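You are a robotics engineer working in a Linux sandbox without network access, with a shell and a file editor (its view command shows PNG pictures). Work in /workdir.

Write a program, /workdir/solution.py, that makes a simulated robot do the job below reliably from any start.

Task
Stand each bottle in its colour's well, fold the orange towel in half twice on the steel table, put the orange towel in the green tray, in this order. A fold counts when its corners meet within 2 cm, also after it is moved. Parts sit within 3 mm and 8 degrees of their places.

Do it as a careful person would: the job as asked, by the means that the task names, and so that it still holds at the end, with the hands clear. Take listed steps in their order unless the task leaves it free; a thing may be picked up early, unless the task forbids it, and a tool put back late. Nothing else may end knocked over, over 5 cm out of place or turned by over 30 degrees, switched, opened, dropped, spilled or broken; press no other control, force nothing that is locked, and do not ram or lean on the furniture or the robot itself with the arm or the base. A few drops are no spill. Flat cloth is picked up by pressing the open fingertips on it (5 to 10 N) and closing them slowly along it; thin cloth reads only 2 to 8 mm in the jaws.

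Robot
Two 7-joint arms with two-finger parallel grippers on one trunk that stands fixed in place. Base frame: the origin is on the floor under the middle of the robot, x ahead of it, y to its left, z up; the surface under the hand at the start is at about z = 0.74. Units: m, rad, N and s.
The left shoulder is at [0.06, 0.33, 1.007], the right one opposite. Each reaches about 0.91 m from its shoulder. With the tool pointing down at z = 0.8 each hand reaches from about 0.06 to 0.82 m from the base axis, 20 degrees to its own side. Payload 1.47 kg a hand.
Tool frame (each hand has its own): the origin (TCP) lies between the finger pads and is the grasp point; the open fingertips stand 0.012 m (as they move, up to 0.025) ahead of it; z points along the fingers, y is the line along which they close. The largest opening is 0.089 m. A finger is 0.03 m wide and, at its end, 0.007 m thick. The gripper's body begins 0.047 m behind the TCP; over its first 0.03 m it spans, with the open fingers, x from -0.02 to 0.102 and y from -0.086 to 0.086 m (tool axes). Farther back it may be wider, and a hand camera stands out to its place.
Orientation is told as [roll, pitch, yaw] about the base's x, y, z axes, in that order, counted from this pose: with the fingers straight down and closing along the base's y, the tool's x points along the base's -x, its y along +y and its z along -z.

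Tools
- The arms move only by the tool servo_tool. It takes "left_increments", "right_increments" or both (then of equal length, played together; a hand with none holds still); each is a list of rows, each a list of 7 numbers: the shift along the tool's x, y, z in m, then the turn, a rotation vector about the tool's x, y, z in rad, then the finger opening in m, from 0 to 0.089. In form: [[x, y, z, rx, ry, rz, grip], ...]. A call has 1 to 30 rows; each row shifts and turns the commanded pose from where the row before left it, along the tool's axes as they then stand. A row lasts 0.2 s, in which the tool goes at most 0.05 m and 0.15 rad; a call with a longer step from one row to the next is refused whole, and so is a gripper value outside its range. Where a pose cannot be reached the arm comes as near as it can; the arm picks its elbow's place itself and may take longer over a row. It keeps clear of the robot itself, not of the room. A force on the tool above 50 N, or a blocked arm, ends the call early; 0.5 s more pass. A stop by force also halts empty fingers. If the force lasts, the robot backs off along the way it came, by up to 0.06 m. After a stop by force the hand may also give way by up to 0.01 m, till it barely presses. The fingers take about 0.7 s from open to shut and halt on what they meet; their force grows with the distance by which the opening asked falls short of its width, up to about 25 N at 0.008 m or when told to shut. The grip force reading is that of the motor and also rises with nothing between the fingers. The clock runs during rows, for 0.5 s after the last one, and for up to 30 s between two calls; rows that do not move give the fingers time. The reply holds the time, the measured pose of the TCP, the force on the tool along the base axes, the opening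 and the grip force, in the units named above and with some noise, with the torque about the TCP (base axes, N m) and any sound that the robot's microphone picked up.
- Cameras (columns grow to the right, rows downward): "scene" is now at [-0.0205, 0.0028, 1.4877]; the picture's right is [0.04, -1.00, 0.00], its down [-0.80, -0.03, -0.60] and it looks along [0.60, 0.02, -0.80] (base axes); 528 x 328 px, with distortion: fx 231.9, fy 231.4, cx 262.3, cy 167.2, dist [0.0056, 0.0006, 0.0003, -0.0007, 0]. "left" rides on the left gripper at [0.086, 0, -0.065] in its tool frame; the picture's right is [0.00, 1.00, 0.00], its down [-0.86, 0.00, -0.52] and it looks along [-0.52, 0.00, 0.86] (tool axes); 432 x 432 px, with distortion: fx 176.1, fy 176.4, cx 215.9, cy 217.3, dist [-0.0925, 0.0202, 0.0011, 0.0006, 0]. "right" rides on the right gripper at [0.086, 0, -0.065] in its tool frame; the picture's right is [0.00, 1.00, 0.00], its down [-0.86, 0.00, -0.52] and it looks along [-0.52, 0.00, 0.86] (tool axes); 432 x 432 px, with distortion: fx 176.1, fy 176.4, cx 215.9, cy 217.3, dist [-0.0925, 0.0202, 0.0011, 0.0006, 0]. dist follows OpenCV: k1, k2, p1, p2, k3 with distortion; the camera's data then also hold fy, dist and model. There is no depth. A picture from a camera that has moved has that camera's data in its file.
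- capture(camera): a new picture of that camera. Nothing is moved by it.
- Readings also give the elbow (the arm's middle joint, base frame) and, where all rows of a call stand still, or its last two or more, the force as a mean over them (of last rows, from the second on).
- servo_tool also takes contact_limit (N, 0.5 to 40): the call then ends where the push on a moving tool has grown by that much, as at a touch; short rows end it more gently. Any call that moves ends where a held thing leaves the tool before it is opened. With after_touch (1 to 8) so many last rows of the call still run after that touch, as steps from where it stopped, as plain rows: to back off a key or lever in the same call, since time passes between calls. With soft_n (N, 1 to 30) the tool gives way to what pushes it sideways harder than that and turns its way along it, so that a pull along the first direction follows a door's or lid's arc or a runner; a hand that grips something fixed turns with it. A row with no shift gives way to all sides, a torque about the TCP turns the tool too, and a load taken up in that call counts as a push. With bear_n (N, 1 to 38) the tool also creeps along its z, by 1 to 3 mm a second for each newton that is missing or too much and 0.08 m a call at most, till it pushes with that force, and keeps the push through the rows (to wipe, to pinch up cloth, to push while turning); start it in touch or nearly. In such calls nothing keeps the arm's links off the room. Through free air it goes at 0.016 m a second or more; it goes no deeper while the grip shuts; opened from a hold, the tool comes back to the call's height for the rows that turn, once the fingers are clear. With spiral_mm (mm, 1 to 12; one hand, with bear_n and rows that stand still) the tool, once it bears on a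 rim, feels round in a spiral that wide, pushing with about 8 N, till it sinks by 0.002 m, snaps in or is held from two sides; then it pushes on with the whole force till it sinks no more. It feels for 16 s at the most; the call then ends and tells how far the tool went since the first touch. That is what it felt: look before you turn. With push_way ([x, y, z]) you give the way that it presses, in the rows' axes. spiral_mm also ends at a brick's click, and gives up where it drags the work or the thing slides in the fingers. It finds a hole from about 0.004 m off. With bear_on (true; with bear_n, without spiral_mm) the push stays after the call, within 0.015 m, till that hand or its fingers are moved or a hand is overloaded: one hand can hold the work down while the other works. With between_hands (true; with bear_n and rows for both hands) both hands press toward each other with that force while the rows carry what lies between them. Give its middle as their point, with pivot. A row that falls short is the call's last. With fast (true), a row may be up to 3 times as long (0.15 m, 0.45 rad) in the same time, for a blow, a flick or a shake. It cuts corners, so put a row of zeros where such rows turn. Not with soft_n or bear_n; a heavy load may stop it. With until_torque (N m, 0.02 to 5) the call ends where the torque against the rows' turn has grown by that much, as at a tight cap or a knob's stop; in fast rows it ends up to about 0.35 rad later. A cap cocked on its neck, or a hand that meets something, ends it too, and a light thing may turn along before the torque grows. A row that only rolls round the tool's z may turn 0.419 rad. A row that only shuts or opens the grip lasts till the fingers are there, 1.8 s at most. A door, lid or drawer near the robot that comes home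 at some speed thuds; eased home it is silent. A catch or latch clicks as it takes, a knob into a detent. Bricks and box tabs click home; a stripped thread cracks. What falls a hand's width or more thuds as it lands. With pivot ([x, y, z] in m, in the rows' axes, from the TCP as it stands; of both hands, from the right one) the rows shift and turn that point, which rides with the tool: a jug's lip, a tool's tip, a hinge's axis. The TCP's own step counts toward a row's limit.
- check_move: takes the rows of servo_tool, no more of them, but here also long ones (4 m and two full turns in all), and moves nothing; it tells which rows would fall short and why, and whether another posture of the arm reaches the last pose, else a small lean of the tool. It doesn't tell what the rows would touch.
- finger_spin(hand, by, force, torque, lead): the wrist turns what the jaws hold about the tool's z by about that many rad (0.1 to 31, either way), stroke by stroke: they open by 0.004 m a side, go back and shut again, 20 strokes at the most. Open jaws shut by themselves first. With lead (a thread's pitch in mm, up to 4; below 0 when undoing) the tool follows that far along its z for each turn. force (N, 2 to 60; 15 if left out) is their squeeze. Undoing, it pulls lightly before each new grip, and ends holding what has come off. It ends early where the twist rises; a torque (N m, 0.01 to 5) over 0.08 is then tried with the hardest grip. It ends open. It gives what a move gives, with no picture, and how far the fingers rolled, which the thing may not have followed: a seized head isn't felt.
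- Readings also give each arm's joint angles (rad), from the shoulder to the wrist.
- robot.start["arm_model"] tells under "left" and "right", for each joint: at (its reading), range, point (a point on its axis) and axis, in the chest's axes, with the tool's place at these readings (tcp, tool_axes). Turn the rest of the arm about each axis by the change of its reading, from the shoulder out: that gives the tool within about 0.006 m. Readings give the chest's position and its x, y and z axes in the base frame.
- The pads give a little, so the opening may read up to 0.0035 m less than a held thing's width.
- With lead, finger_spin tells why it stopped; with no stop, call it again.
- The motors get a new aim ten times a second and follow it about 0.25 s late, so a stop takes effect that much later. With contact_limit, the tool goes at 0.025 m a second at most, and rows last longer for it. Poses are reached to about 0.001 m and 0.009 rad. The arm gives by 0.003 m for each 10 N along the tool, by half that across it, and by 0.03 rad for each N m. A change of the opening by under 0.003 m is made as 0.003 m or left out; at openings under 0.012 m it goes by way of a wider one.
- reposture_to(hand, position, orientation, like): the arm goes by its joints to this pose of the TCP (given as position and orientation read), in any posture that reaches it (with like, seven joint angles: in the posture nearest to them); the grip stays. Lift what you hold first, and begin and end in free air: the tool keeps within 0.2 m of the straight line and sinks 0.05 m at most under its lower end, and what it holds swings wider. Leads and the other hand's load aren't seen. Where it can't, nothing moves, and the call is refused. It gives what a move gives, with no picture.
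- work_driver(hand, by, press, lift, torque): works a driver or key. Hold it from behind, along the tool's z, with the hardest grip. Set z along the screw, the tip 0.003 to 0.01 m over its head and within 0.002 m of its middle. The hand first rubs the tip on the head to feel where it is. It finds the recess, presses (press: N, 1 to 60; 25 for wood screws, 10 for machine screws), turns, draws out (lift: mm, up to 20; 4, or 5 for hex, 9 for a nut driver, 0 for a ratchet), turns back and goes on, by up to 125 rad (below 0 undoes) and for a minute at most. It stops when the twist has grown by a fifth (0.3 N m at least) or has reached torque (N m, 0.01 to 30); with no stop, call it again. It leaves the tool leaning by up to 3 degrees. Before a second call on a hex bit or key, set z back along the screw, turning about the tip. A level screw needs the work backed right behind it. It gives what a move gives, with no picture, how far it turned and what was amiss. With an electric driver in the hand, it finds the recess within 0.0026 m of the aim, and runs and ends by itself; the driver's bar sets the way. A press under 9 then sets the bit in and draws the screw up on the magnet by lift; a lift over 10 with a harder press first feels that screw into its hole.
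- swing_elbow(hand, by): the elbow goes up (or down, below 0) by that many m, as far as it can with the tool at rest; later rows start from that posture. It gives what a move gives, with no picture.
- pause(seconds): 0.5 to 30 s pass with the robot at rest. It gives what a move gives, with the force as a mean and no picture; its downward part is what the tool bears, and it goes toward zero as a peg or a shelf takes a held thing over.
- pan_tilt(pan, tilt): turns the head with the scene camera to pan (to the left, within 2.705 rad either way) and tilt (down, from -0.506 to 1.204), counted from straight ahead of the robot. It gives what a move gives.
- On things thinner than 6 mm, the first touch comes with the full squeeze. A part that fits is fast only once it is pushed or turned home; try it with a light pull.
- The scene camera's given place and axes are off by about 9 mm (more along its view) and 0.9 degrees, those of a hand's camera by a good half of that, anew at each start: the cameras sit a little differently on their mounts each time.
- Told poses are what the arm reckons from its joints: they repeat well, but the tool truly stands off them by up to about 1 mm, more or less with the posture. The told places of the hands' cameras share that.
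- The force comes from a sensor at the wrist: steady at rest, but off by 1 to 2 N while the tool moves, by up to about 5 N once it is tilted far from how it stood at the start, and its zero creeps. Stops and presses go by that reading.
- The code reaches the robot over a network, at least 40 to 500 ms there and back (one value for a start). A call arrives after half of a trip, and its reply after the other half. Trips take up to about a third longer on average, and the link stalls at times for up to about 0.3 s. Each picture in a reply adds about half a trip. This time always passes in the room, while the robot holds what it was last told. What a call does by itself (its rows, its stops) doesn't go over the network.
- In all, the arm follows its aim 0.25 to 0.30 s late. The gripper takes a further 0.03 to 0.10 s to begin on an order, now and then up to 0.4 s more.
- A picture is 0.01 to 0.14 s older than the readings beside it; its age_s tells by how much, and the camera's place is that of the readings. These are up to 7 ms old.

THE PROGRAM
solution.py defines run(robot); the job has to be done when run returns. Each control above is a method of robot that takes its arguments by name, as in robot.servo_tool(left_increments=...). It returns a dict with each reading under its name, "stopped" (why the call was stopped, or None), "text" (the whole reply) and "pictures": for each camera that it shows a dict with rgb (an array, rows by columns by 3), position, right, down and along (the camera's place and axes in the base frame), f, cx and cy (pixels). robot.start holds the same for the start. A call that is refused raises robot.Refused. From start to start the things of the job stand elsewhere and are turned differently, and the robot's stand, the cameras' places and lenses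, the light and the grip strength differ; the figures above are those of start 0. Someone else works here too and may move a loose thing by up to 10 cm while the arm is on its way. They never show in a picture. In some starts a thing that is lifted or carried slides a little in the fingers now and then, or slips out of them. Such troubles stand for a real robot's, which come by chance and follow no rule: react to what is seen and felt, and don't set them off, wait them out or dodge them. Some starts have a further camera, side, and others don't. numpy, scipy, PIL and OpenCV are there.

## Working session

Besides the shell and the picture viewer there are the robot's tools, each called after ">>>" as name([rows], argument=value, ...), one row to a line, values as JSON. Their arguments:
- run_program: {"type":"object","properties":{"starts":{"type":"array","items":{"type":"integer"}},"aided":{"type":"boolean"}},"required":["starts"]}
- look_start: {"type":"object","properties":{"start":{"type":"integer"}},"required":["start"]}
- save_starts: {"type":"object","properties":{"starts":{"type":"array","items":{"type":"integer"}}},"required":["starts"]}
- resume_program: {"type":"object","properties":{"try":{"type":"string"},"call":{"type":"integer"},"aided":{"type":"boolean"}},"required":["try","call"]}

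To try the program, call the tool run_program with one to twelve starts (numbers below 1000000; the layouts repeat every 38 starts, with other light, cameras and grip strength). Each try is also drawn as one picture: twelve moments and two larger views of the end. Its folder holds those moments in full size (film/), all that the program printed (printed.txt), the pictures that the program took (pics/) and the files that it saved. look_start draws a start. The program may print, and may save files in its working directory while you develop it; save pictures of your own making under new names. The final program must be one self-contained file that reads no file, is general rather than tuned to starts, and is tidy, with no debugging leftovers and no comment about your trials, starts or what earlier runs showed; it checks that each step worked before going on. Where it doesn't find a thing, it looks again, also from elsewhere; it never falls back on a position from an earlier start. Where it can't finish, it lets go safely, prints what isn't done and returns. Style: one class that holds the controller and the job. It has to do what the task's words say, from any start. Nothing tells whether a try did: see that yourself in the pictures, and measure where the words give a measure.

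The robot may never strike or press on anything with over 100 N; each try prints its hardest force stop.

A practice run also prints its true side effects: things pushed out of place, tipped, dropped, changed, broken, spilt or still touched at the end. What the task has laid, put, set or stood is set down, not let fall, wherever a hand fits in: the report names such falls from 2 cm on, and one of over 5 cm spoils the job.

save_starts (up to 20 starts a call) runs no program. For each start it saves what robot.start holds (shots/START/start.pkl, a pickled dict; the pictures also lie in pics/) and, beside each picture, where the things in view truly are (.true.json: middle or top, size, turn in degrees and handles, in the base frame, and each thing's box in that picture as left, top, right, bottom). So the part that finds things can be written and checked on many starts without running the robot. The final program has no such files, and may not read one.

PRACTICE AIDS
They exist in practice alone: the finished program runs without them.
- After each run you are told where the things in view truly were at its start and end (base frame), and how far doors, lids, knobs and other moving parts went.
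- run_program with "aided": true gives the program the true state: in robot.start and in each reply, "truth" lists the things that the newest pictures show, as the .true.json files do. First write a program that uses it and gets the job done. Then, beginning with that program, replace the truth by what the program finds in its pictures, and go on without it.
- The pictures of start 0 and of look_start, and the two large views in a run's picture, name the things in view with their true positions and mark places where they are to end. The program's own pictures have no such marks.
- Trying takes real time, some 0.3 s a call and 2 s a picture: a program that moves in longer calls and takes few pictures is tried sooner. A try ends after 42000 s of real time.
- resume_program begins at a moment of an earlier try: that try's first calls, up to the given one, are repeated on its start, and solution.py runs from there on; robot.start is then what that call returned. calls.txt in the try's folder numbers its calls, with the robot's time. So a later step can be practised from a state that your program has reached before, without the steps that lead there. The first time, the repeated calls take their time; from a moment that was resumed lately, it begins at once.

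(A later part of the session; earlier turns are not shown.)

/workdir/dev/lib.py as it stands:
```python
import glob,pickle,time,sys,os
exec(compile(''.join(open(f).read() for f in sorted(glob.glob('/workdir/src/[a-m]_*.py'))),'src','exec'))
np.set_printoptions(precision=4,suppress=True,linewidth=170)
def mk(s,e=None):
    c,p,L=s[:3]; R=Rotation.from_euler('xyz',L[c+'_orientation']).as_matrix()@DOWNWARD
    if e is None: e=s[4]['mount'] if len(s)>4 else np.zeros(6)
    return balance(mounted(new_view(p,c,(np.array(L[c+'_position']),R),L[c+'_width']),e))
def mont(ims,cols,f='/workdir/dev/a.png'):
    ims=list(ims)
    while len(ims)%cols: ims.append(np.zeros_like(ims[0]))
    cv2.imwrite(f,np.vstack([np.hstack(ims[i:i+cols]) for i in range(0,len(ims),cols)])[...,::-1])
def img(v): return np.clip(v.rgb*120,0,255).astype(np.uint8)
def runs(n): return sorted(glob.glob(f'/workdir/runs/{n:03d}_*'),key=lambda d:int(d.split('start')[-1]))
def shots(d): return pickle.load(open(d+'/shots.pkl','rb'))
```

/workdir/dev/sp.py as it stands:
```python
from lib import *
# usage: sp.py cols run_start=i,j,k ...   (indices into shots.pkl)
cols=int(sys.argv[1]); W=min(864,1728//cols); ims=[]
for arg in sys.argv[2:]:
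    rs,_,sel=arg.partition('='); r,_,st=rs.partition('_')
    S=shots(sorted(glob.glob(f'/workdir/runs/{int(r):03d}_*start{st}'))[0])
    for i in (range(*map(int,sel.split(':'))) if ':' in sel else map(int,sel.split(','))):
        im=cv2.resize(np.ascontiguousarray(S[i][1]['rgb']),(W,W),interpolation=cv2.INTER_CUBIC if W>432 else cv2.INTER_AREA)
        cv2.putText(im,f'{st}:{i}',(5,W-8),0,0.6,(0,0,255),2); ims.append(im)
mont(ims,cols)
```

```bash
cd /workdir/dev; python3 sp.py 4 22_910=21,22,23,24 22_903=22,23,24,25 22_912=21,22,23,23; for s in 910 903 912 889 948; do echo == $s; sed -n '/packet edge/,$p' ../runs/022_start$s/log.txt | grep -E 'T towel|lay_packet|release' | cut -c1-170 | head -15; done
```

```text
== 910
   T towel [[0.502,0.042,0.852],[0.509,0.068,0.86],[0.501,0.083,0.846],[0.497,0.075,0.828]] dmax 41
83 157 lay_packet<lay_packet r  p[0.4548, -0.4276, 0.9987] F[-0.5, -0.1, -1.3] M[0.02, -0.04, -0.06] w0.0047 g18 q[0.5, -0.3, -0.6, 2.2, -0.2, 1.2, -1.8]  
84 159 lay_packet<lay_packet r  p[0.5533, -0.4134, 0.9986] F[-0.4, 0.2, -0.9] M[-0.02, -0.02, -0.02] w0.0047 g18 q[0.5, -0.2, -0.7, 2.3, -0.0, 0.6, -1.9]  
85 pic22 right lay_packet<lay_packet
   T towel [[0.553,-0.358,1.019],[0.534,-0.355,1.011],[0.53,-0.361,0.99],[0.545,-0.368,0.98]] dmax 41
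86 161 lay_packet<lay_packet r  p[0.6573, -0.3981, 0.9687] F[-0.4, 0.1, -1.2] M[-0.01, -0.03, -0.02] w0.0047 g18 q[0.6, 0.2, -0.7, 2.0, 0.5, 0.6, -2.2]  
87 165 lay_packet<lay_packet r  p[0.5097, -0.42, 0.8106] F[0.0, -0.1, -1.1] M[0.03, -0.01, -0.01] w0.0047 g18 q[0.4, 0.2, -0.5, 2.5, 1.2, 0.2, -3.0]  
88 166 release_end<release_end r  p[0.4903, -0.4224, 0.7869] F[-0.3, 0.3, -0.9] M[-0.03, -0.03, -0.03] w0.0047 g18 q[-0.9, 0.2, 0.8, 2.6, 1.2, -0.0, -3.0]  
89 168 release_end<release_end r  p[0.4906, -0.4223, 0.7871] F[-0.2, 0.3, -0.5] M[-0.02, -0.04, -0.02] w0.0300 g0 q[-0.9, 0.2, 0.8, 2.6, 1.2, -0.0, -3.0]  
90 169 release_end<release_end r  p[0.4714, -0.4257, 0.9002] F[-0.4, 0.4, -0.7] M[-0.06, -0.02, 0.0] w0.0300 g0 q[-1.0, -0.1, 0.8, 2.3, 0.1, 0.9, -2.0]  
91 171 peek<lay_packet r rep p[0.5156, -0.5002, 0.8901] F[-0.3, 0.1, -0.6] M[0.02, -0.03, -0.02] w0.0300 g0 q[-0.5, 0.3, -0.0, 1.9, 0.3, 1.1, -2.3]  
92 pic23 right peek<lay_packet
   T towel [[0.452,-0.366,0.768],[0.448,-0.367,0.759],[0.447,-0.375,0.748],[0.463,-0.388,0.745]] dmax 33
93 173 pats<lay_packet r  p[0.4638, -0.391, 0.8128] F[0.1, -0.2, -0.5] M[0.05, 0.01, -0.01] w0.0000 g22 q[-0.2, 0.1, 0.1, 2.5, -0.0, 0.6, -1.9]  
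94 176 pats<lay_packet r {'contact_limit': 3} p[0.4641, -0.3918, 0.7737] F[0.1, 0.1, 1.4] M[0.0, -0.02, 0.0] w0.0000 g23 q[-0.2, 0.2, 0.1, 2.5, -0.0, 0.5, -1.8] stopped i
== 903
   T towel [[0.554,0.059,0.841],[0.571,0.096,0.848],[0.564,0.121,0.828],[0.561,0.121,0.821]] dmax 65
92 192 lay_packet<lay_packet r  p[0.6099, -0.3789, 0.9995] F[0.2, 0.2, -0.1] M[-0.03, 0.02, -0.07] w0.0081 g17 q[0.0, 0.3, -0.1, 1.6, 0.0, 1.3, -2.0]  
93 194 lay_packet<lay_packet r  p[0.7052, -0.3529, 0.9994] F[-0.3, 0.5, 0.0] M[-0.09, 0.01, -0.05] w0.0075 g17 q[0.0, 0.3, -0.1, 1.7, 0.3, 0.7, -2.1]  
94 pic23 right lay_packet<lay_packet
   T towel [[0.69,-0.285,1.013],[0.667,-0.291,0.995],[0.668,-0.3,0.986],[0.675,-0.302,0.972]] dmax 46
95 197 lay_packet<lay_packet r  p[0.8055, -0.323, 0.9689] F[-0.3, 0.7, -0.4] M[-0.12, 0.0, -0.07] w0.0075 g17 q[0.0, 0.7, -0.1, 1.2, 0.3, 0.8, -2.0]  
96 200 lay_packet<lay_packet r  p[0.663, -0.3628, 0.8107] F[-0.4, 0.8, 0.3] M[-0.14, 0.01, -0.07] w0.0075 g18 q[-0.1, 0.5, 0.1, 2.1, 0.5, 0.2, -2.4]  
97 201 release_end<release_end r  p[0.6483, -0.3697, 0.7853] F[-0.3, 0.5, 0.2] M[-0.06, -0.07, -0.05] w0.0075 g17 q[-0.0, 0.5, -0.1, 2.0, 0.4, 0.4, -2.3]  
98 203 release_end<release_end r  p[0.6473, -0.3695, 0.785] F[0.1, 0.3, 0.3] M[-0.06, 0.04, -0.02] w0.0348 g0 q[0.0, 0.5, -0.1, 2.0, 0.4, 0.3, -2.2]  
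99 205 release_end<release_end r  p[0.6351, -0.3743, 0.8992] F[0.1, 0.0, 0.0] M[0.01, 0.01, 0.0] w0.0348 g0 q[0.1, 0.4, -0.2, 1.7, 0.1, 1.1, -2.0]  
100 206 peek<lay_packet r rep p[0.6796, -0.4425, 0.8908] F[1.1, 0.2, 0.0] M[-0.05, 0.16, 0.04] w0.0348 g0 q[-0.3, 0.8, 0.0, 1.1, 0.2, 1.4, -2.2]  
101 pic24 right peek<lay_packet
   T towel [[0.599,-0.31,0.763],[0.596,-0.308,0.753],[0.594,-0.32,0.749],[0.601,-0.322,0.745]] dmax 21
102 209 pats<lay_packet r  p[0.6141, -0.3432, 0.8123] F[-0.2, 0.1, 0.4] M[-0.01, -0.02, -0.01] w0.0000 g21 q[0.0, 0.5, -0.0, 1.9, 0.0, 0.8, -1.9]  
103 212 pats<lay_packet r {'contact_limit': 3} p[0.6148, -0.3424, 0.7735] F[0.0, 0.2, 1.4] M[-0.03, -0.04, 0.0] w0.0000 g21 q[0.0, 0.5, -0.0, 1.9, 0.0, 0.7, -1.9] stopped
== 912
   T towel [[0.458,0.044,0.842],[0.471,0.093,0.844],[0.464,0.106,0.831],[0.461,0.108,0.822]] dmax 67
83 162 lay_packet<lay_packet r  p[0.4747, -0.3836, 0.999] F[0.1, 0.4, -0.1] M[-0.04, 0.03, -0.06] w0.0071 g17 q[0.6, -0.3, -0.7, 2.2, -0.2, 1.2, -1.6]  
84 164 lay_packet<lay_packet r  p[0.5743, -0.3737, 0.9992] F[1.0, -0.2, 0.3] M[0.03, 0.22, 0.0] w0.0071 g17 q[0.6, -0.2, -0.7, 2.3, -0.1, 0.6, -1.7]  
85 pic22 right lay_packet<lay_packet
   T towel [[0.572,-0.31,1.015],[0.548,-0.312,0.996],[0.547,-0.32,0.982],[0.549,-0.323,0.973]] dmax 49
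86 167 lay_packet<lay_packet r  p[0.6796, -0.3633, 0.9684] F[1.1, -0.2, 0.3] M[0.04, 0.24, 0.0] w0.0071 g17 q[0.6, 0.3, -0.8, 1.9, 0.5, 0.6, -2.1]  
87 170 lay_packet<lay_packet r  p[0.5315, -0.3782, 0.8113] F[0.9, 0.0, 0.6] M[0.0, 0.2, 0.0] w0.0071 g16 q[0.4, 0.2, -0.4, 2.5, 1.2, 0.1, -2.8]  
88 171 release_end<release_end r  p[0.5118, -0.3792, 0.7874] F[1.4, 0.0, 0.8] M[0.01, 0.26, -0.01] w0.0071 g17 q[0.2, 0.2, -0.1, 2.5, 1.5, 0.0, -3.1]  
89 172 release_end<release_end r  p[0.5118, -0.38, 0.787] F[1.1, -0.1, 0.5] M[0.02, 0.19, 0.0] w0.0301 g0 q[0.2, 0.2, -0.1, 2.5, 1.5, 0.0, -3.1]  
90 174 release_end<release_end r  p[0.4918, -0.3819, 0.9001] F[0.7, 0.2, 0.6] M[-0.01, 0.1, 0.01] w0.0301 g0 q[0.1, -0.0, -0.2, 2.3, -0.0, 0.9, -1.8]  
91 176 peek<lay_packet r rep p[0.5333, -0.4589, 0.8902] F[0.4, 0.1, 0.0] M[-0.01, 0.05, 0.04] w0.0301 g0 q[-0.4, 0.3, 0.0, 1.9, 0.3, 1.1, -2.2]  
92 pic23 right peek<lay_packet
   T towel [[0.471,-0.319,0.751],[0.471,-0.317,0.749],[0.472,-0.321,0.747],[0.477,-0.322,0.745]] dmax 9
93 178 lay_packet<put_towel_in_tray r  p[0.5003, -0.3888, 0.8695] F[0.4, 0.0, 0.4] M[0.01, 0.06, 0.01] w0.0611 g0 q[-0.2, 0.1, 0.1, 2.3, -0.0, 0.8, -1.8]  
   T towel [[0.567,-0.303,0.85],[0.528,-0.323,0.838],[0.526,-0.333,0.832],[0.484,-0.327,0.748]] dmax 133
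== 889
   T towel [[0.467,-0.04,0.848],[0.475,-0.026,0.849],[0.464,0.005,0.824],[0.46,0.005,0.817]] dmax 55
92 172 lay_packet<lay_packet r  p[0.503, -0.4896, 0.9983] F[0.3, -0.2, -0.2] M[0.02, 0.05, -0.04] w0.0071 g13 q[0.5, -0.0, -0.9, 2.0, -0.0, 1.2, -2.1]  
93 174 lay_packet<lay_packet r  p[0.598, -0.4646, 0.9992] F[0.4, 0.4, -0.1] M[-0.07, 0.09, -0.02] w0.0071 g13 q[0.5, 0.0, -0.9, 2.1, 0.4, 0.7, -2.4]  
94 pic23 right lay_packet<lay_packet
   T towel [[0.594,-0.402,1.015],[0.577,-0.4,1.007],[0.568,-0.423,0.97],[0.572,-0.424,0.962]] dmax 61
95 177 lay_packet<lay_packet r  p[0.6993, -0.4386, 0.968] F[0.3, 0.2, -0.3] M[-0.04, 0.07, -0.01] w0.0071 g13 q[0.4, 0.4, -0.8, 1.7, 0.7, 0.8, -2.5]  
96 180 lay_packet<lay_packet r  p[0.5566, -0.476, 0.8112] F[0.5, -0.1, 0.0] M[0.01, 0.11, 0.0] w0.0071 g13 q[0.1, 0.3, -0.3, 2.3, 1.1, 0.4, -3.1]  
97 183 release_end<release_end r  p[0.5317, -0.4825, 0.7901] F[0.5, 0.1, 0.3] M[-0.03, 0.12, 0.01] w0.0069 g13 q[-1.5, 0.6, 1.0, 2.6, -0.2, -0.2, -2.3]  
98 185 release_end<release_end r  p[0.5318, -0.4823, 0.7901] F[0.5, -0.1, 0.3] M[0.01, 0.09, 0.02] w0.0300 g0 q[-1.5, 0.6, 1.0, 2.6, -0.2, -0.2, -2.3]  
99 187 release_end<release_end r  p[0.503, -0.4906, 0.8996] F[0.3, 0.1, 0.2] M[-0.01, 0.03, 0.0] w0.0300 g0 q[-1.6, 0.3, 1.3, 2.1, -0.3, 0.9, -1.9]  
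100 189 peek<lay_packet r rep p[0.5696, -0.5545, 0.8903] F[0.5, -0.3, 0.3] M[0.02, 0.07, 0.02] w0.0300 g0 q[-0.5, 0.5, -0.0, 1.5, 0.2, 1.3, -2.4]  
101 pic24 right peek<lay_packet
   T towel [[0.494,-0.428,0.762],[0.493,-0.427,0.758],[0.49,-0.433,0.746],[0.495,-0.43,0.745]] dmax 17
102 191 pats<lay_packet r  p[0.5067, -0.4531, 0.8126] F[0.1, 0.0, 0.1] M[0.01, 0.01, 0.0] w0.0000 g19 q[-0.3, 0.2, -0.0, 2.3, 0.0, 0.7, -2.1]  
103 194 pats<lay_packet r {'contact_limit': 3} p[0.5079, -0.4515, 0.7736] F[0.3, -0.2, 2.3] M[0.03, -0.02, 0.0] w0.0000 g20 q[-0.3, 0.3, 0.0, 2.3, 0.0, 0.6, -2.1] stopped
== 948
   T towel [[0.515,0.034,0.845],[0.523,0.069,0.844],[0.514,0.085,0.831],[0.511,0.087,0.82]] dmax 58
83 159 lay_packet<lay_packet r  p[0.4513, -0.4304, 0.9996] F[-0.1, 0.4, -0.5] M[-0.07, -0.01, -0.04] w0.0071 g15 q[0.5, -0.3, -0.6, 2.2, -0.2, 1.2, -1.8]  
84 161 lay_packet<lay_packet r  p[0.5517, -0.4157, 0.9987] F[-0.2, -0.1, -0.4] M[-0.03, 0.05, 0.01] w0.0071 g14 q[0.5, -0.3, -0.7, 2.3, -0.0, 0.6, -1.9]  
85 pic22 right lay_packet<lay_packet
   T towel [[0.545,-0.349,1.012],[0.527,-0.349,0.996],[0.523,-0.362,0.982],[0.526,-0.367,0.972]] dmax 47
86 163 lay_packet<lay_packet r  p[0.6559, -0.4014, 0.9685] F[0.0, 0.0, -0.5] M[-0.04, 0.06, 0.01] w0.0071 g14 q[0.6, 0.2, -0.7, 2.0, 0.5, 0.6, -2.2]  
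87 166 lay_packet<lay_packet r  p[0.5082, -0.4231, 0.8112] F[0.4, 0.2, -0.2] M[-0.07, 0.12, 0.0] w0.0071 g14 q[0.4, 0.1, -0.5, 2.5, 1.2, 0.2, -3.0]  
88 168 release_end<release_end r  p[0.4899, -0.4252, 0.7871] F[-0.1, 0.3, -0.7] M[-0.06, 0.01, -0.01] w0.0071 g13 q[-0.9, 0.2, 0.8, 2.6, 1.2, -0.0, -3.1]  
89 169 release_end<release_end r  p[0.4898, -0.4254, 0.7869] F[-0.1, 0.2, 0.0] M[-0.06, 0.03, 0.0] w0.0300 g0 q[-0.9, 0.2, 0.7, 2.6, 1.2, -0.0, -3.1]  
90 172 release_end<release_end r  p[0.4711, -0.4274, 0.9003] F[0.1, 0.3, -0.2] M[-0.05, 0.01, 0.01] w0.0300 g0 q[-1.1, -0.1, 0.8, 2.3, 0.1, 0.9, -2.0]  
91 174 peek<lay_packet r rep p[0.5137, -0.5027, 0.8903] F[0.3, 0.4, -0.2] M[-0.04, 0.03, 0.03] w0.0300 g0 q[-0.5, 0.3, 0.0, 1.9, 0.3, 1.1, -2.3]  
92 pic23 right peek<lay_packet
   T towel [[0.452,-0.361,0.751],[0.451,-0.36,0.749],[0.448,-0.369,0.747],[0.452,-0.371,0.745]] dmax 11
93 176 pats<lay_packet r  p[0.4629, -0.3931, 0.8134] F[0.0, 0.3, -0.1] M[-0.04, 0.0, 0.01] w0.0000 g17 q[-0.3, 0.1, 0.1, 2.5, -0.0, 0.6, -1.9]  
94 179 pats<lay_packet r {'contact_limit': 3} p[0.4638, -0.3945, 0.7738] F[0.3, 0.2, 1.9] M[-0.03, 0.01, 0.01] w0.0000 g17 q[-0.3, 0.2, 0.1, 2.5, -0.0, 0.5, -1.9] stopped
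```

View /workdir/dev/a.png

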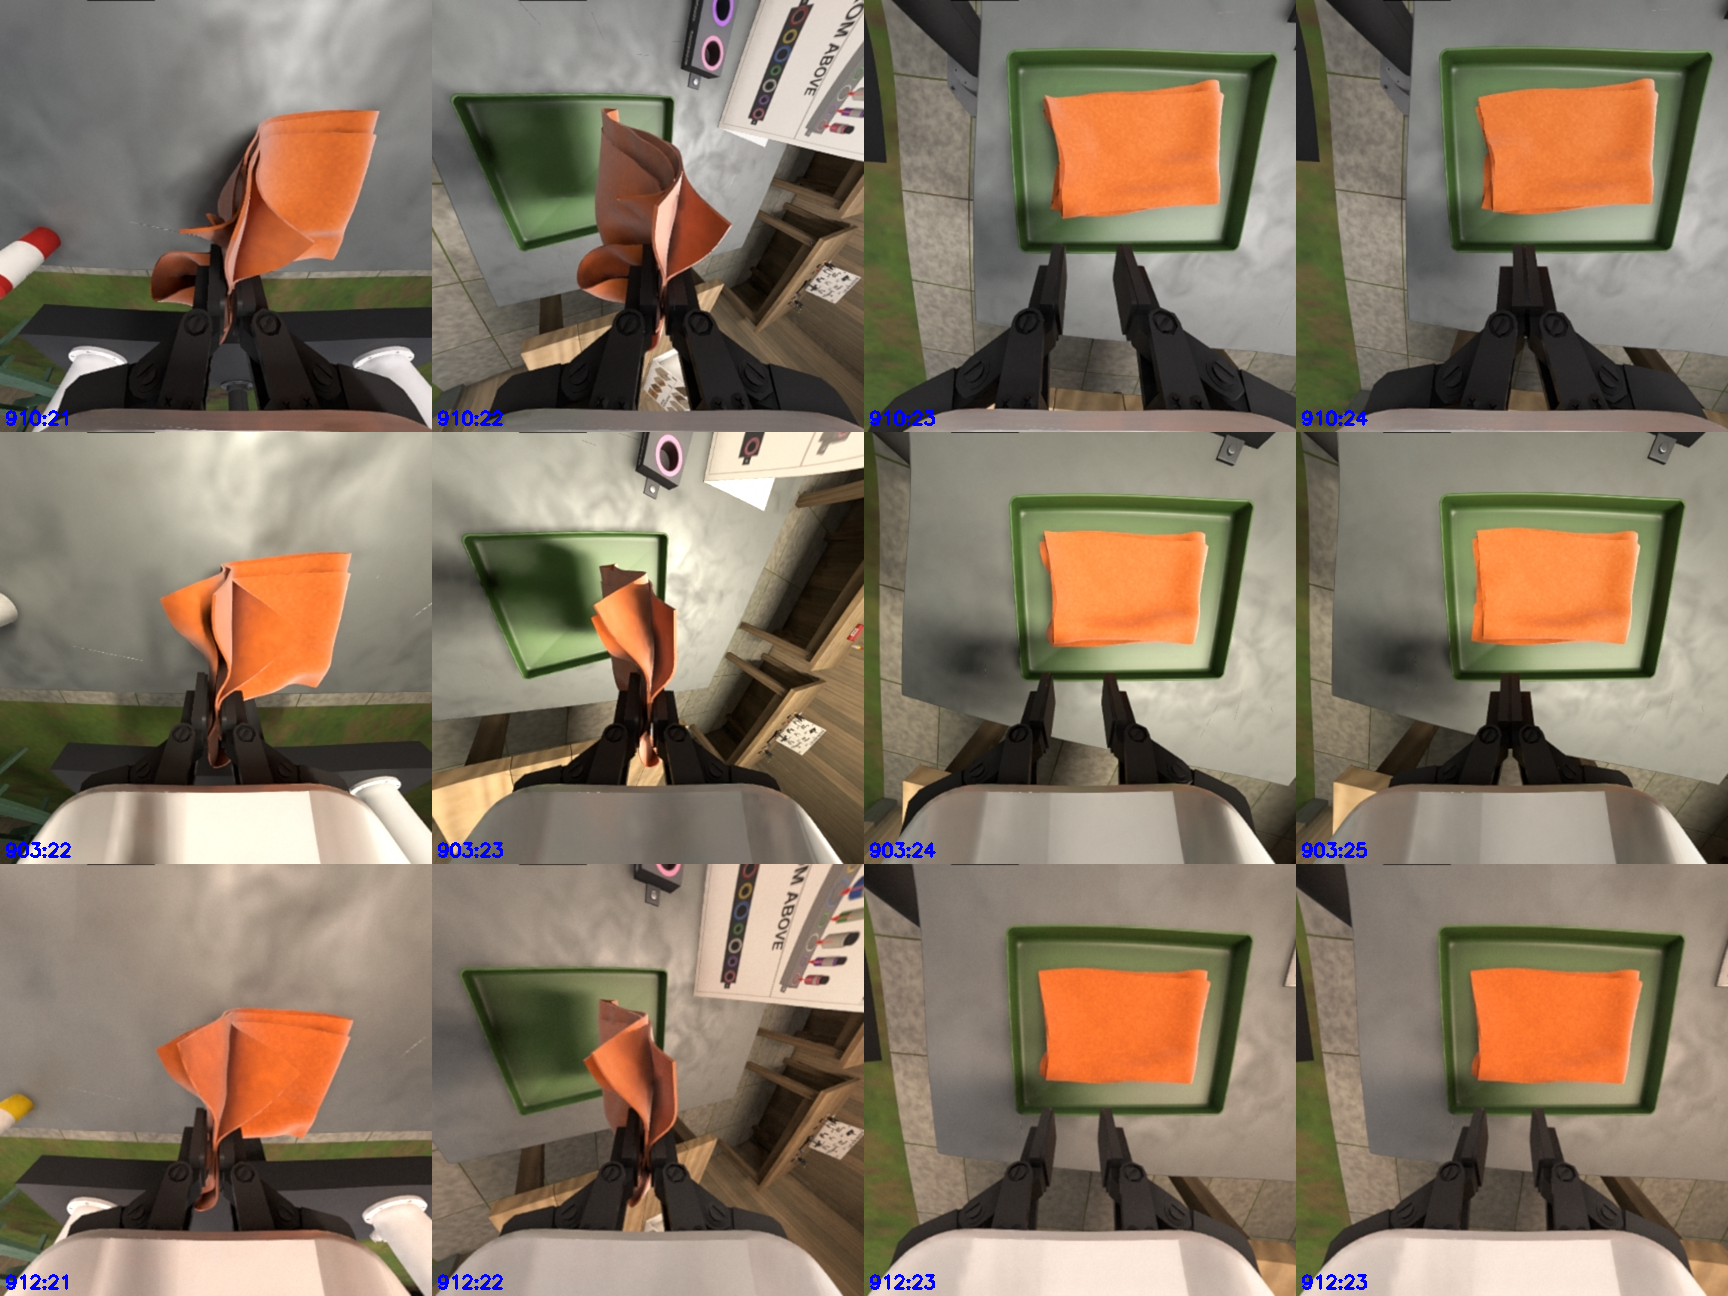

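```bash
cd /workdir; ls -la . src dev; wc -l src/*.py; cat src/g_towel.py
```

```text
.:
total 116
drwxr-xr-x   9 agent agent  4096 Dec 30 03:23 .
drwxr-xr-x  22 root  root   4096 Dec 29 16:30 ..
drwxr-xr-x   2 agent agent  4096 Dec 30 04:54 dev
drwxr-xr-x   2 agent agent  4096 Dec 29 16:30 pics
drwxr-xr-x 161 agent agent  4096 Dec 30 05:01 runs
drwxr-xr-x  51 agent agent  4096 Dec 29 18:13 shots
-rw-r--r--   1 agent agent 80690 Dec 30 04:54 solution.py
drwxr-xr-x   2 agent agent  4096 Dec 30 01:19 src
drwxr-xr-x   2 agent agent  4096 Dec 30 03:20 src_020
drwxr-xr-x   3 agent agent  4096 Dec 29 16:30 start0

dev:
total 15760
drwxr-xr-x 2 agent agent    4096 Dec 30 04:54 .
drwxr-xr-x 9 agent agent    4096 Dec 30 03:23 ..
-rw-r--r-- 1 agent agent 2934014 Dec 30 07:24 a.png
-rw-r--r-- 1 agent agent 2790780 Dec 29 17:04 b.png
-rw-r--r-- 1 agent agent    1536 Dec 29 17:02 base0.py
-rw-r--r-- 1 agent agent    4666 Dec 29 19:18 base1.py
-rw-r--r-- 1 agent agent    1109 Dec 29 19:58 brief.py
-rw-r--r-- 1 agent agent    2941 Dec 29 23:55 cal14.pkl
-rw-r--r-- 1 agent agent     495 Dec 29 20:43 cal3.pkl
-rw-r--r-- 1 agent agent    1887 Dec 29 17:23 cloth1.py
-rw-r--r-- 1 agent agent    4762 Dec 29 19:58 cloth2.py
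-rw-r--r-- 1 agent agent    2008 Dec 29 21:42 cloth3.py
-rw-r--r-- 1 agent agent    2814 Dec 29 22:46 cloth4.py
-rw-r--r-- 1 agent agent     550 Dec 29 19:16 corn.py
-rw-r--r-- 1 agent agent    1138 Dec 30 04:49 ep.py
-rw-r--r-- 1 agent agent    2656 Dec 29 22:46 exp.py
-rw-r--r-- 1 agent agent    3270 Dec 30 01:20 exp18.py
-rw-r--r-- 1 agent agent    1684 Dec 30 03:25 exp21.py
-rw-r--r-- 1 agent agent    3383 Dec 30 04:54 exp22.py
-rw-r--r-- 1 agent agent    1112 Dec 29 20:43 geo.py
-rw-r--r-- 1 agent agent     291 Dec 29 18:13 keys.py
-rw-r--r-- 1 agent agent     518 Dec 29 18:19 keys37.py
-rw-r--r-- 1 agent agent     854 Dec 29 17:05 kin.py
-rw-r--r-- 1 agent agent     147 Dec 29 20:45 layouts.py
-rw-r--r-- 1 agent agent     901 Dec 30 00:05 lib.py
-rw-r--r-- 1 agent agent     161 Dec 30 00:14 mk.sh
-rw-r--r-- 1 agent agent    8046 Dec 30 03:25 mock.py
-rw-r--r-- 1 agent agent     494 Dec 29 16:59 mont.py
-rw-r--r-- 1 agent agent     871 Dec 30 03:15 moved.py
-rw-r--r-- 1 agent agent    2105 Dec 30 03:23 plan.py
-rw-r--r-- 1 agent agent 3134207 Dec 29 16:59 scene_0.png
-rw-r--r-- 1 agent agent 3244288 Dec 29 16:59 scene_12.png
-rw-r--r-- 1 agent agent 3221173 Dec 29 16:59 scene_24.png
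-rw-r--r-- 1 agent agent  557350 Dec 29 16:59 scene_36.png
-rw-r--r-- 1 agent agent    1080 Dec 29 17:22 show.py
-rw-r--r-- 1 agent agent     606 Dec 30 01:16 sp.py
-rw-r--r-- 1 agent agent    1956 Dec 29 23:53 stats.py
-rw-r--r-- 1 agent agent    1069 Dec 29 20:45 t1.py
-rw-r--r-- 1 agent agent     981 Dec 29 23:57 t10.py
-rw-r--r-- 1 agent agent    1466 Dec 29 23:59 t11.py
-rw-r--r-- 1 agent agent     845 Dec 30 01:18 t12.py
-rw-r--r-- 1 agent agent    1006 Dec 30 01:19 t13.py
-rw-r--r-- 1 agent agent     647 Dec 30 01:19 t14.py
-rw-r--r-- 1 agent agent     646 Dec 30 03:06 t15.py
-rw-r--r-- 1 agent agent     768 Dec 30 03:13 t16.py
-rw-r--r-- 1 agent agent    1027 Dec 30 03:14 t17.py
-rw-r--r-- 1 agent agent     926 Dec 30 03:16 t18.py
-rw-r--r-- 1 agent agent     336 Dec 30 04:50 t19.py
-rw-r--r-- 1 agent agent     399 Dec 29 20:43 t2.py
-rw-r--r-- 1 agent agent     324 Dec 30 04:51 t20.py
-rw-r--r-- 1 agent agent    2427 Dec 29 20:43 t3.py
-rw-r--r-- 1 agent agent    1384 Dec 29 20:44 t4.py
-rw-r--r-- 1 agent agent    2213 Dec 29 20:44 t5.py
-rw-r--r-- 1 agent agent     788 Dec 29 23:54 t6.py
-rw-r--r-- 1 agent agent     722 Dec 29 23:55 t7.py
-rw-r--r-- 1 agent agent    1130 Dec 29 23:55 t8.py
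-rw-r--r-- 1 agent agent     845 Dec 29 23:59 t9.py
-rw-r--r-- 1 agent agent     789 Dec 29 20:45 trays.py
-rw-r--r-- 1 agent agent     208 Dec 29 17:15 truth.py
-rw-r--r-- 1 agent agent    2887 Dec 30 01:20 wrap.py
-rw-r--r-- 1 agent agent     889 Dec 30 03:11 z.py

src:
total 96
drwxr-xr-x 2 agent agent  4096 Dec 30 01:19 .
drwxr-xr-x 9 agent agent  4096 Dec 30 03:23 ..
-rw-r--r-- 1 agent agent  8362 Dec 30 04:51 a_head.py
-rw-r--r-- 1 agent agent  9788 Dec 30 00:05 b_cam.py
-rw-r--r-- 1 agent agent  7329 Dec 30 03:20 c_bottle.py
-rw-r--r-- 1 agent agent  3727 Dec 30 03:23 d_cloth.py
-rw-r--r-- 1 agent agent  9639 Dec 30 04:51 e_ctrl.py
-rw-r--r-- 1 agent agent 17665 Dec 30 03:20 f_bottles.py
-rw-r--r-- 1 agent agent 17910 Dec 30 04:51 g_towel.py
  201 src/a_head.py
  194 src/b_cam.py
  127 src/c_bottle.py
   61 src/d_cloth.py
  186 src/e_ctrl.py
  328 src/f_bottles.py
  337 src/g_towel.py
 1434 total
    # ------------------------------------------------------------ the towel

    def find_towel(self, size=None):
        self.towel = self.find_patch("towel", TABLE + 0.003, size)
        return self.towel

    def towel_is(self, size):
        return abs(self.towel.size - size).max() < 0.022 and self.towel.fill > 0.9

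    def drag_towel(self, hand, point, shift, axes):
        """Press two fingertips on the towel at `point` and slide it over the table."""
        width = 0.06
        place = at(point, TABLE + tip_reach(width))
        self.park(other(hand))
        self.travel(hand, (place, axes))
        self.move(hand, (place + UP * 0.03, axes), width=width)
        self.move(hand, (place - UP * 0.015, axes), speed=0.003, contact_limit=2.5)
        self.move(hand, (self.pose(hand)[0] + shift, axes), speed=0.007, bear_n=4)
        self.rise(hand)

    def uncover_wells(self):
        """If the towel lies on the rack, press on it near its front edge and draw it off."""
        for _ in range(4):
            self.park("left")
            view = self.look_from("right", self.rack[0] - 0.36, self.rack[1], z=1.05)
            rack, rings = find_rack([view])
            if rings >= 2:
                self.rack = rack
            self.towel = outline(view, "towel", TABLE + 0.003, self.rack) or self.find_towel()
            high = outline(view, "towel", RACK_TOP, self.rack)
            overlap = np.percentile(high.border[:, 0], 98) - self.rack[0] + 0.042 if high else 0.0
            if overlap <= 0:
                return
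            towel = self.towel
            point = towel.centre - towel.u * (towel.size[0] / 2 - 0.05)
            pull = min(overlap + 0.025, point[0] - self.rack[0] + TABLE_FRONT - 0.03)
            self.drag_towel("right", point, -towel.u * pull, tool(bearing(towel.u)))

    def pinches(self, hand):
        return self.state[hand + "_width"] > 0.0012

    def pinch(self, aims, width, force):
        """Press the open fingertips on the cloth and shut them slowly; aims has a point and axes for each hand."""
        def over(point, gap):
            return at(point, TABLE + tip_reach(width) + gap)

        self.follow({hand: [(over(point, gap), axes) for gap in (0.05, 0.02, 0.012, 0.005)]
                     for hand, (point, axes) in aims.items()}, width, speed=0.04)
        self.fingers(aims, width, rest=4, bear_n=force)
        widths = [*np.linspace(width, 0.013, int(np.ceil((width - 0.013) / 0.007)) + 1)[1:], 0.0]
        self.play({hand: [still(each)[0] for each in widths] for hand in aims}, bear_n=force)
        return all(map(self.pinches, aims))

    def edge_pinch(self, hand, inner, outward, axes, width, force=8.0):
        """Pinch a stack by its edge: one fingertip holds it at `inner`, the other sweeps the table toward it."""
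        def pose(opening, step, lift=0.0, reach=None):
            roll = np.arcsin(min(0.3, step / (opening + 0.007)))
            return inner_tip_at(inner + UP * (step + lift), axes, outward, roll, opening, reach)

        def loads():
            return np.array(self.state[hand + "_ft_force"]), np.array(self.state[hand + "_moment"])

        step = 0.0055
        self.move(hand, *[pose(width, step, lift) for lift in (0.06, 0.02, 0.01, 0.003)], width=width, speed=0.04, rest=2)
        idle = loads()
        self.fingers([hand], width, rest=4, bear_n=force, bear_on=True)
        # Roll the hand until the fingertip on the table bears a little more than the one on the stack.
        for _ in range(4):
            push, moment = (now - before for now, before in zip(loads(), idle))
            moment = moment - np.cross(self.pose(hand)[1][:, 2] * 0.02, push)
            excess = 0.25 - moment @ np.cross(UP, outward) / (width / 2 + 0.0035) / max(push[2], 1)
            if abs(excess) < 0.25:
                break
            change = -0.0015 * np.clip(excess, -1, 1)
            rows = [row(pose(width, step), pose(width, step + change, -change / 2), width)] + still(width, 3)
            self.play({hand: rows}, bear_n=force, bear_on=True)
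            step += change
        openings = np.linspace(width, 0.014, int((width - 0.014) / 0.0035) + 1)
        poses = [pose(each, step, reach=(tip_reach(each) + tip_reach(width)) / 2) for each in openings]
        self.play({hand: [*map(row, poses, poses[1:], openings[1:])] + still(0.0, 3)}, bear_n=force)
        return self.state[hand + "_width"] > 0.003

    def release_end(self, hand, point, outward, axes, roll=0.45, height=0.0214, width=0.028, back=0.035):
        """Let a pinched end go from a hand that leans `outward`, so that it springs flat, and draw the fingers off."""
        rolled = tilted(axes, -outward, roll)
        self.move(hand, tips_at(point + UP * height, rolled), speed=0.02)
        self.fingers([hand], width)
        place = self.pose(hand)[0] - rolled[:, 2] * back
        self.move(hand, (place, rolled), (at(place, CARRY + 0.045), axes), speed=0.025)

    def lifts_whole(self, hand, inner, outward, axes, beyond):
        """Raise a pinched end a little and see that no layer has stayed on the table, `beyond` the inner finger."""
        if self.move(hand, tips_at(inner - outward * 0.04 + UP * 0.08, axes), speed=0.02):
            return False
        view = self.look(hand)
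        spots = inner + grid(beyond - np.array([0.012, 0.02, 0.028]), np.linspace(-0.03, 0.05, 9)).reshape(-1, 2) @ (
            np.array([outward, axes[:, 0]]))
        left = sample(mask(view, "towel"), project(view, spots)).mean()
        print("peek", left)
        return left < 0.1 and self.pinches(hand)

    def settle_over(self, aims, measure, width):
        """Bring the hands over their aims and measure these again from there, since the towel may have been moved.

        Returns the measured aims, or None if the towel is no longer where it was.
        """
        for hand, aim in aims.items():
            self.travel(hand, aim)
        self.follow({hand: [(at(point, CARRY + 0.01), axes)] for hand, (point, axes) in aims.items()}, width, rest=1)
        measured = {hand: measure(hand, self.look(hand)) for hand in aims}
        if any(point is None or np.linalg.norm(point - aims[hand][0]) > 0.02 for hand, point in measured.items()):
            return None
        return {hand: (measured[hand], aims[hand][1]) for hand in aims}

    def flipping_hand(self, centre, u, spare):
        """The hand that can turn over a strip lying round `centre`, or None."""
        v, axes, line = np.cross(UP, u), tool(bearing(u)), centre + u * 0.012
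        poses = (tips_at(line - v * 0.195, axes), tips_at(line - v * 0.195 + UP * 0.08, axes),
                 tips_at(line + v * 0.17 + UP * 0.02, tilted(axes, -v, 0.45)))
        return next((hand for hand in HANDS if self.reaches(hand, *poses, spare=spare)), None)

    def strip_place(self):
        """Where the crease of the first fold is to lie: near the table's front, as far right as the tray allows."""
        x = self.rack[0] - TABLE_FRONT + 0.05
        rim = self.tray.border[self.tray.border[:, 0] < x + 0.19]
        least = max(rim[:, 1].max(initial=-1) + TOWEL[1] / 2 + 0.045, -0.12)
        places = [np.array([x, y, TABLE]) for y in least + np.arange(0, 0.2, 0.01)]
        return next((place for place in places if self.flipping_hand(place + AHEAD * 0.07, AHEAD, 0.02)), places[0])

    def first_fold(self):
        """Both hands lift the towel by its middle line, so that it hangs doubled, and lay it down toward the robot."""
        towel, width, half = self.towel, 0.047, TOWEL[0] / 2
        u, outward = towel.u, {"left": towel.v, "right": -towel.v}

        def measure(hand, view):
            side = towel.centre + outward[hand] * towel.size[1] / 2
            edge = towel_edge(view, side, outward[hand], 0.002)
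            ends = [towel_edge(view, side - outward[hand] * 0.03 + s * u * half, s * u, 0.002) for s in (-1, 1)]
            if edge is None or any(end is None for end in ends):
                return None
            return edge - outward[hand] * 0.02 + u * (((ends[0] + ends[1]) / 2 - edge) @ u)

        self.park("right")
        aims = {hand: (towel.centre + way * (towel.size[1] / 2 - 0.02), tool(bearing(-way))) for hand, way in outward.items()}
        aims = self.settle_over(aims, measure, width)
        if aims is None:
            return
        if not self.pinch(aims, width, 7):
            self.fingers(HANDS, width)
            return self.follow({hand: [(at(aims[hand][0], CARRY + 0.05), aims[hand][1])] for hand in HANDS})
        grips = {hand: self.pose(hand)[0] for hand in HANDS}
        span = np.linalg.norm(grips["left"] - grips["right"])
        crease, hang, low = self.strip_place(), TABLE + 0.007 + half, TABLE + 0.034
        run = hang - low + 0.02

        def both(ahead, z):
            return {hand: (at(crease + AHEAD * ahead + LEFT * side * span / 2, z), tool(-side * np.pi / 2))
                    for hand, side in zip(HANDS, (1, -1))}

        def lead(*stations, **options):
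            return self.follow({hand: [station[hand] for station in stations] for hand in HANDS}, **options)

        lifted = {hand: (at(grips[hand], hang + 0.02), aims[hand][1]) for hand in HANDS}
        lead(lifted, speed=0.025)
        lead(both(run + 0.015, hang + 0.02), speed=0.025, rest=2)
        lead(both(run + 0.015, hang + 0.003), both(run - 0.04, hang - 0.02), both(0, low), speed=0.02)
        self.fingers(HANDS, 0.025)
        lead(both(-0.015, low + 0.01), both(-0.015, CARRY + 0.05), speed=0.04)

    def second_fold(self):
        """One hand pinches the right end of the strip and turns it over onto the left end."""
        strip, width, inset, depth = self.towel, 0.05, 0.061, 0.0425
        u, v, axes = strip.u, strip.v, tool(bearing(strip.u))
        line = strip.centre + u * (strip.size[0] / 2 - inset)
        start, end = line - v * strip.size[1] / 2, line + v * strip.size[1] / 2
        hand = self.flipping_hand(strip.centre, u, 0.012) or self.flipping_hand(strip.centre, u, 0.0) or "left"
        self.park(other(hand))

        def measure(_, view):
            edge = towel_end(view, start, u, -v, inset)
            return None if edge is None else edge + v * (depth - width / 2)

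        aims = self.settle_over({hand: (start + v * (depth - width / 2), axes)}, measure, width)
        if aims is None:
            return
        inner = aims[hand][0] + v * width / 2
        if not (self.pinch(aims, width, 10) and self.lifts_whole(hand, inner, -v, axes, depth)):
            return self.release_end(hand, inner, -v, axes)
        top = at((start + end) / 2, TABLE + 0.147)
        self.move(hand, tips_at(top - v * 0.03, axes), tips_at(top + v * 0.03, axes), speed=0.02)
        # Lifting one end draws the other one in a little.
        end = end - v * 0.021
        seen = towel_end(self.look(hand), end, u, v, inset)
        print("flip end", end, seen)
        self.release_end(hand, (end if seen is None else seen) - v * 0.049 + u * 0.003, v, axes)

    def fold_the_towel(self):
        self.tray = self.find_patch("tray", TRAY_RIM, TRAY)
        for _ in range(9):
            self.find_towel()
            print("towel", self.towel.centre, self.towel.size, self.towel.fill)
            if self.towel_is(TOWEL / 2):
                return
            if self.towel_is(TOWEL):
                self.first_fold()
            elif self.towel_is(TOWEL / [2, 1]):
                self.second_fold()
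            else:
                break
        raise RuntimeError("the towel does not lie neatly folded")

    # ------------------------------------------------------------ into the tray

    def draw_within_reach(self):
        """Slide the folded towel by its spine until the right hand reaches its open end; returns whether it had to."""
        packet, axes = self.towel, tool(bearing(self.towel.u))
        inner = packet.centre + packet.u * 0.01 + packet.v * (packet.size[1] / 2 - 0.052) + UP * 0.006

        def reached(shift, spare):
            return self.reaches("right", inner_tip_at(inner - packet.v * shift, axes, packet.v, 0.3, 0.012),
                                (at(inner - packet.v * shift, CARRY + 0.01), axes), spare=spare)

        if reached(0.0, 0.005):
            return False
        shift = next((shift for shift in np.arange(0.04, 0.2, 0.02) if reached(shift, 0.03)), 0.2)
        spine = packet.centre - packet.v * (packet.size[1] / 2 - 0.03)
        turned = tool(bearing(packet.v))
        hand = "right" if self.reaches("right", (at(spine, CARRY), turned), (spine + UP * 0.02, turned)) else "left"
        self.drag_towel(hand, spine, -packet.v * shift, turned)
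        return True

    def lift_packet(self):
        """Pinch the open end of the folded towel and lift it until it hangs free; returns whether it does."""
        packet, inset, depth, width = self.towel, self.inset, 0.052, 0.061
        u, v, axes = packet.u, packet.v, tool(bearing(packet.u))
        end = packet.centre + u * (packet.size[0] / 2 - inset) + v * packet.size[1] / 2

        def measure(_, view):
            edge = towel_end(view, end, u, v, inset)
            return None if edge is None else edge - v * 0.02

        self.park("left")
        aims = self.settle_over({"right": (end - v * 0.02, axes)}, measure, width)
        if aims is None:
            return False
        inner = aims["right"][0] + v * (0.02 - depth)
        print("packet edge", aims["right"][0] + v * 0.02)
        if not (self.edge_pinch("right", inner, v, axes, width) and self.lifts_whole("right", inner, v, axes, depth)):
            self.release_end("right", inner, v, axes)
            return False
        self.move("right", tips_at(at(inner - v * 0.113, TABLE + HANG + 0.07), axes), speed=0.025)
        return self.pinches("right")

    def over_tray(self, ahead, up):
        """The pose that holds the towel `ahead` of the tray's middle and `up` over its floor, the fingers trailing."""
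        u, v = self.tray.u, self.tray.v
        return tips_at(at(self.tray.centre + u * ahead, TRAY_FLOOR + up), tilted(tool(bearing(v)), u, 0.45))

    def follow_tray(self, view):
        """Take the tray's place from this view if it has been moved; returns whether it has."""
        tray = outline(view, "tray", TRAY_RIM, self.rack)
        print("tray", self.tray.centre, tray and (tray.centre, tray.size, tray.whole))
        if not tray or abs(tray.size - TRAY).max() > 0.03 or np.linalg.norm(tray.centre - self.tray.centre) < 0.012:
            return False
        self.tray = tray
        return True

    def lay_packet(self):
        """Carry the hanging towel over the tray and draw it down along the floor, the same side up as before."""
        place, axes = self.over_tray(-0.1, HANG + 0.08)
        self.move("right", (place, tool(bearing(self.tray.v))), speed=0.03, spin=0.12)
        for _ in range(3):
            self.move("right", self.over_tray(0.0, HANG + 0.08), speed=0.03, spin=0.12, rest=2)
            if not self.follow_tray(self.look("right")):
                break
        self.move("right", self.over_tray(0.105, HANG + 0.05), speed=0.02, rest=2)
        path = (0.105, HANG + 0.005), (0.055, HANG - 0.02), (-0.043, 0.045)
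        self.move("right", *[self.over_tray(*station) for station in path], speed=0.02)
        end = at(self.tray.centre - self.tray.u * 0.063, TRAY_FLOOR)
        self.release_end("right", end, -self.tray.u, tool(bearing(self.tray.v)))

    def towel_in_tray(self):
        """See that the towel lies within the tray's rim, and slide it in if a part of it hangs over."""
        for _ in range(3):
            view = self.look_from("right", self.tray.centre[0] - 0.14, self.tray.centre[1], z=1.03)
            self.follow_tray(view)
            tray, towel = self.tray, outline(view, "towel", TRAY_FLOOR + 0.006, self.rack)
            if towel is None or np.linalg.norm(towel.centre - tray.centre) > 0.1:
                return False
            offsets = (towel.border - tray.centre) @ np.array([tray.u, tray.v]).T
            print("in tray", towel.size, towel.fill, offsets.min(0), offsets.max(0))
            if (np.percentile(abs(offsets), 98, axis=0) < TRAY / 2).all():
                return True
            shift = tray.centre - towel.centre
            self.drag_towel("right", towel.centre + unit(shift) * 0.03, shift, tool(bearing(tray.u)))
        return False

    def put_towel_in_tray(self):
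        for _ in range(6):
            if not self.draw_within_reach() and self.lift_packet():
                self.lay_packet()
                if self.towel_in_tray():
                    return
            self.find_towel()
            if not self.towel_is(TOWEL / 2):
                break
        raise RuntimeError("the towel could not be laid in the tray folded")

    # ------------------------------------------------------------ the job

    def let_go(self):
        """Lower whatever a hand still holds until it rests, and open the fingers."""
        for hand in HANDS:
            if self.width[hand] == 0 and self.pinches(hand):
                place, axes = self.pose(hand)
                self.move(hand, (at(place, TABLE + 0.04), axes), speed=0.005, contact_limit=3)
                self.fingers([hand], self.state[hand + "_width"] + 0.015)
                self.rise(hand, speed=0.02)

    def work(self):
        try:
            self.find_the_rack()
            self.uncover_wells()
            self.calibrate_cameras()
            print("rack", self.rack, self.mounts)
            for step in (self.rack_the_bottles, self.fold_the_towel, self.put_towel_in_tray):
                step()
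                self.undone.pop(0)
        except (RuntimeError, self.robot.Refused) as trouble:
            print(f"Stopped, since {trouble}. Not done: {'; '.join(self.undone)}.")
            self.let_go()
        for hand in HANDS:
            self.park(hand)


def run(robot):
    Job(robot).work()
```

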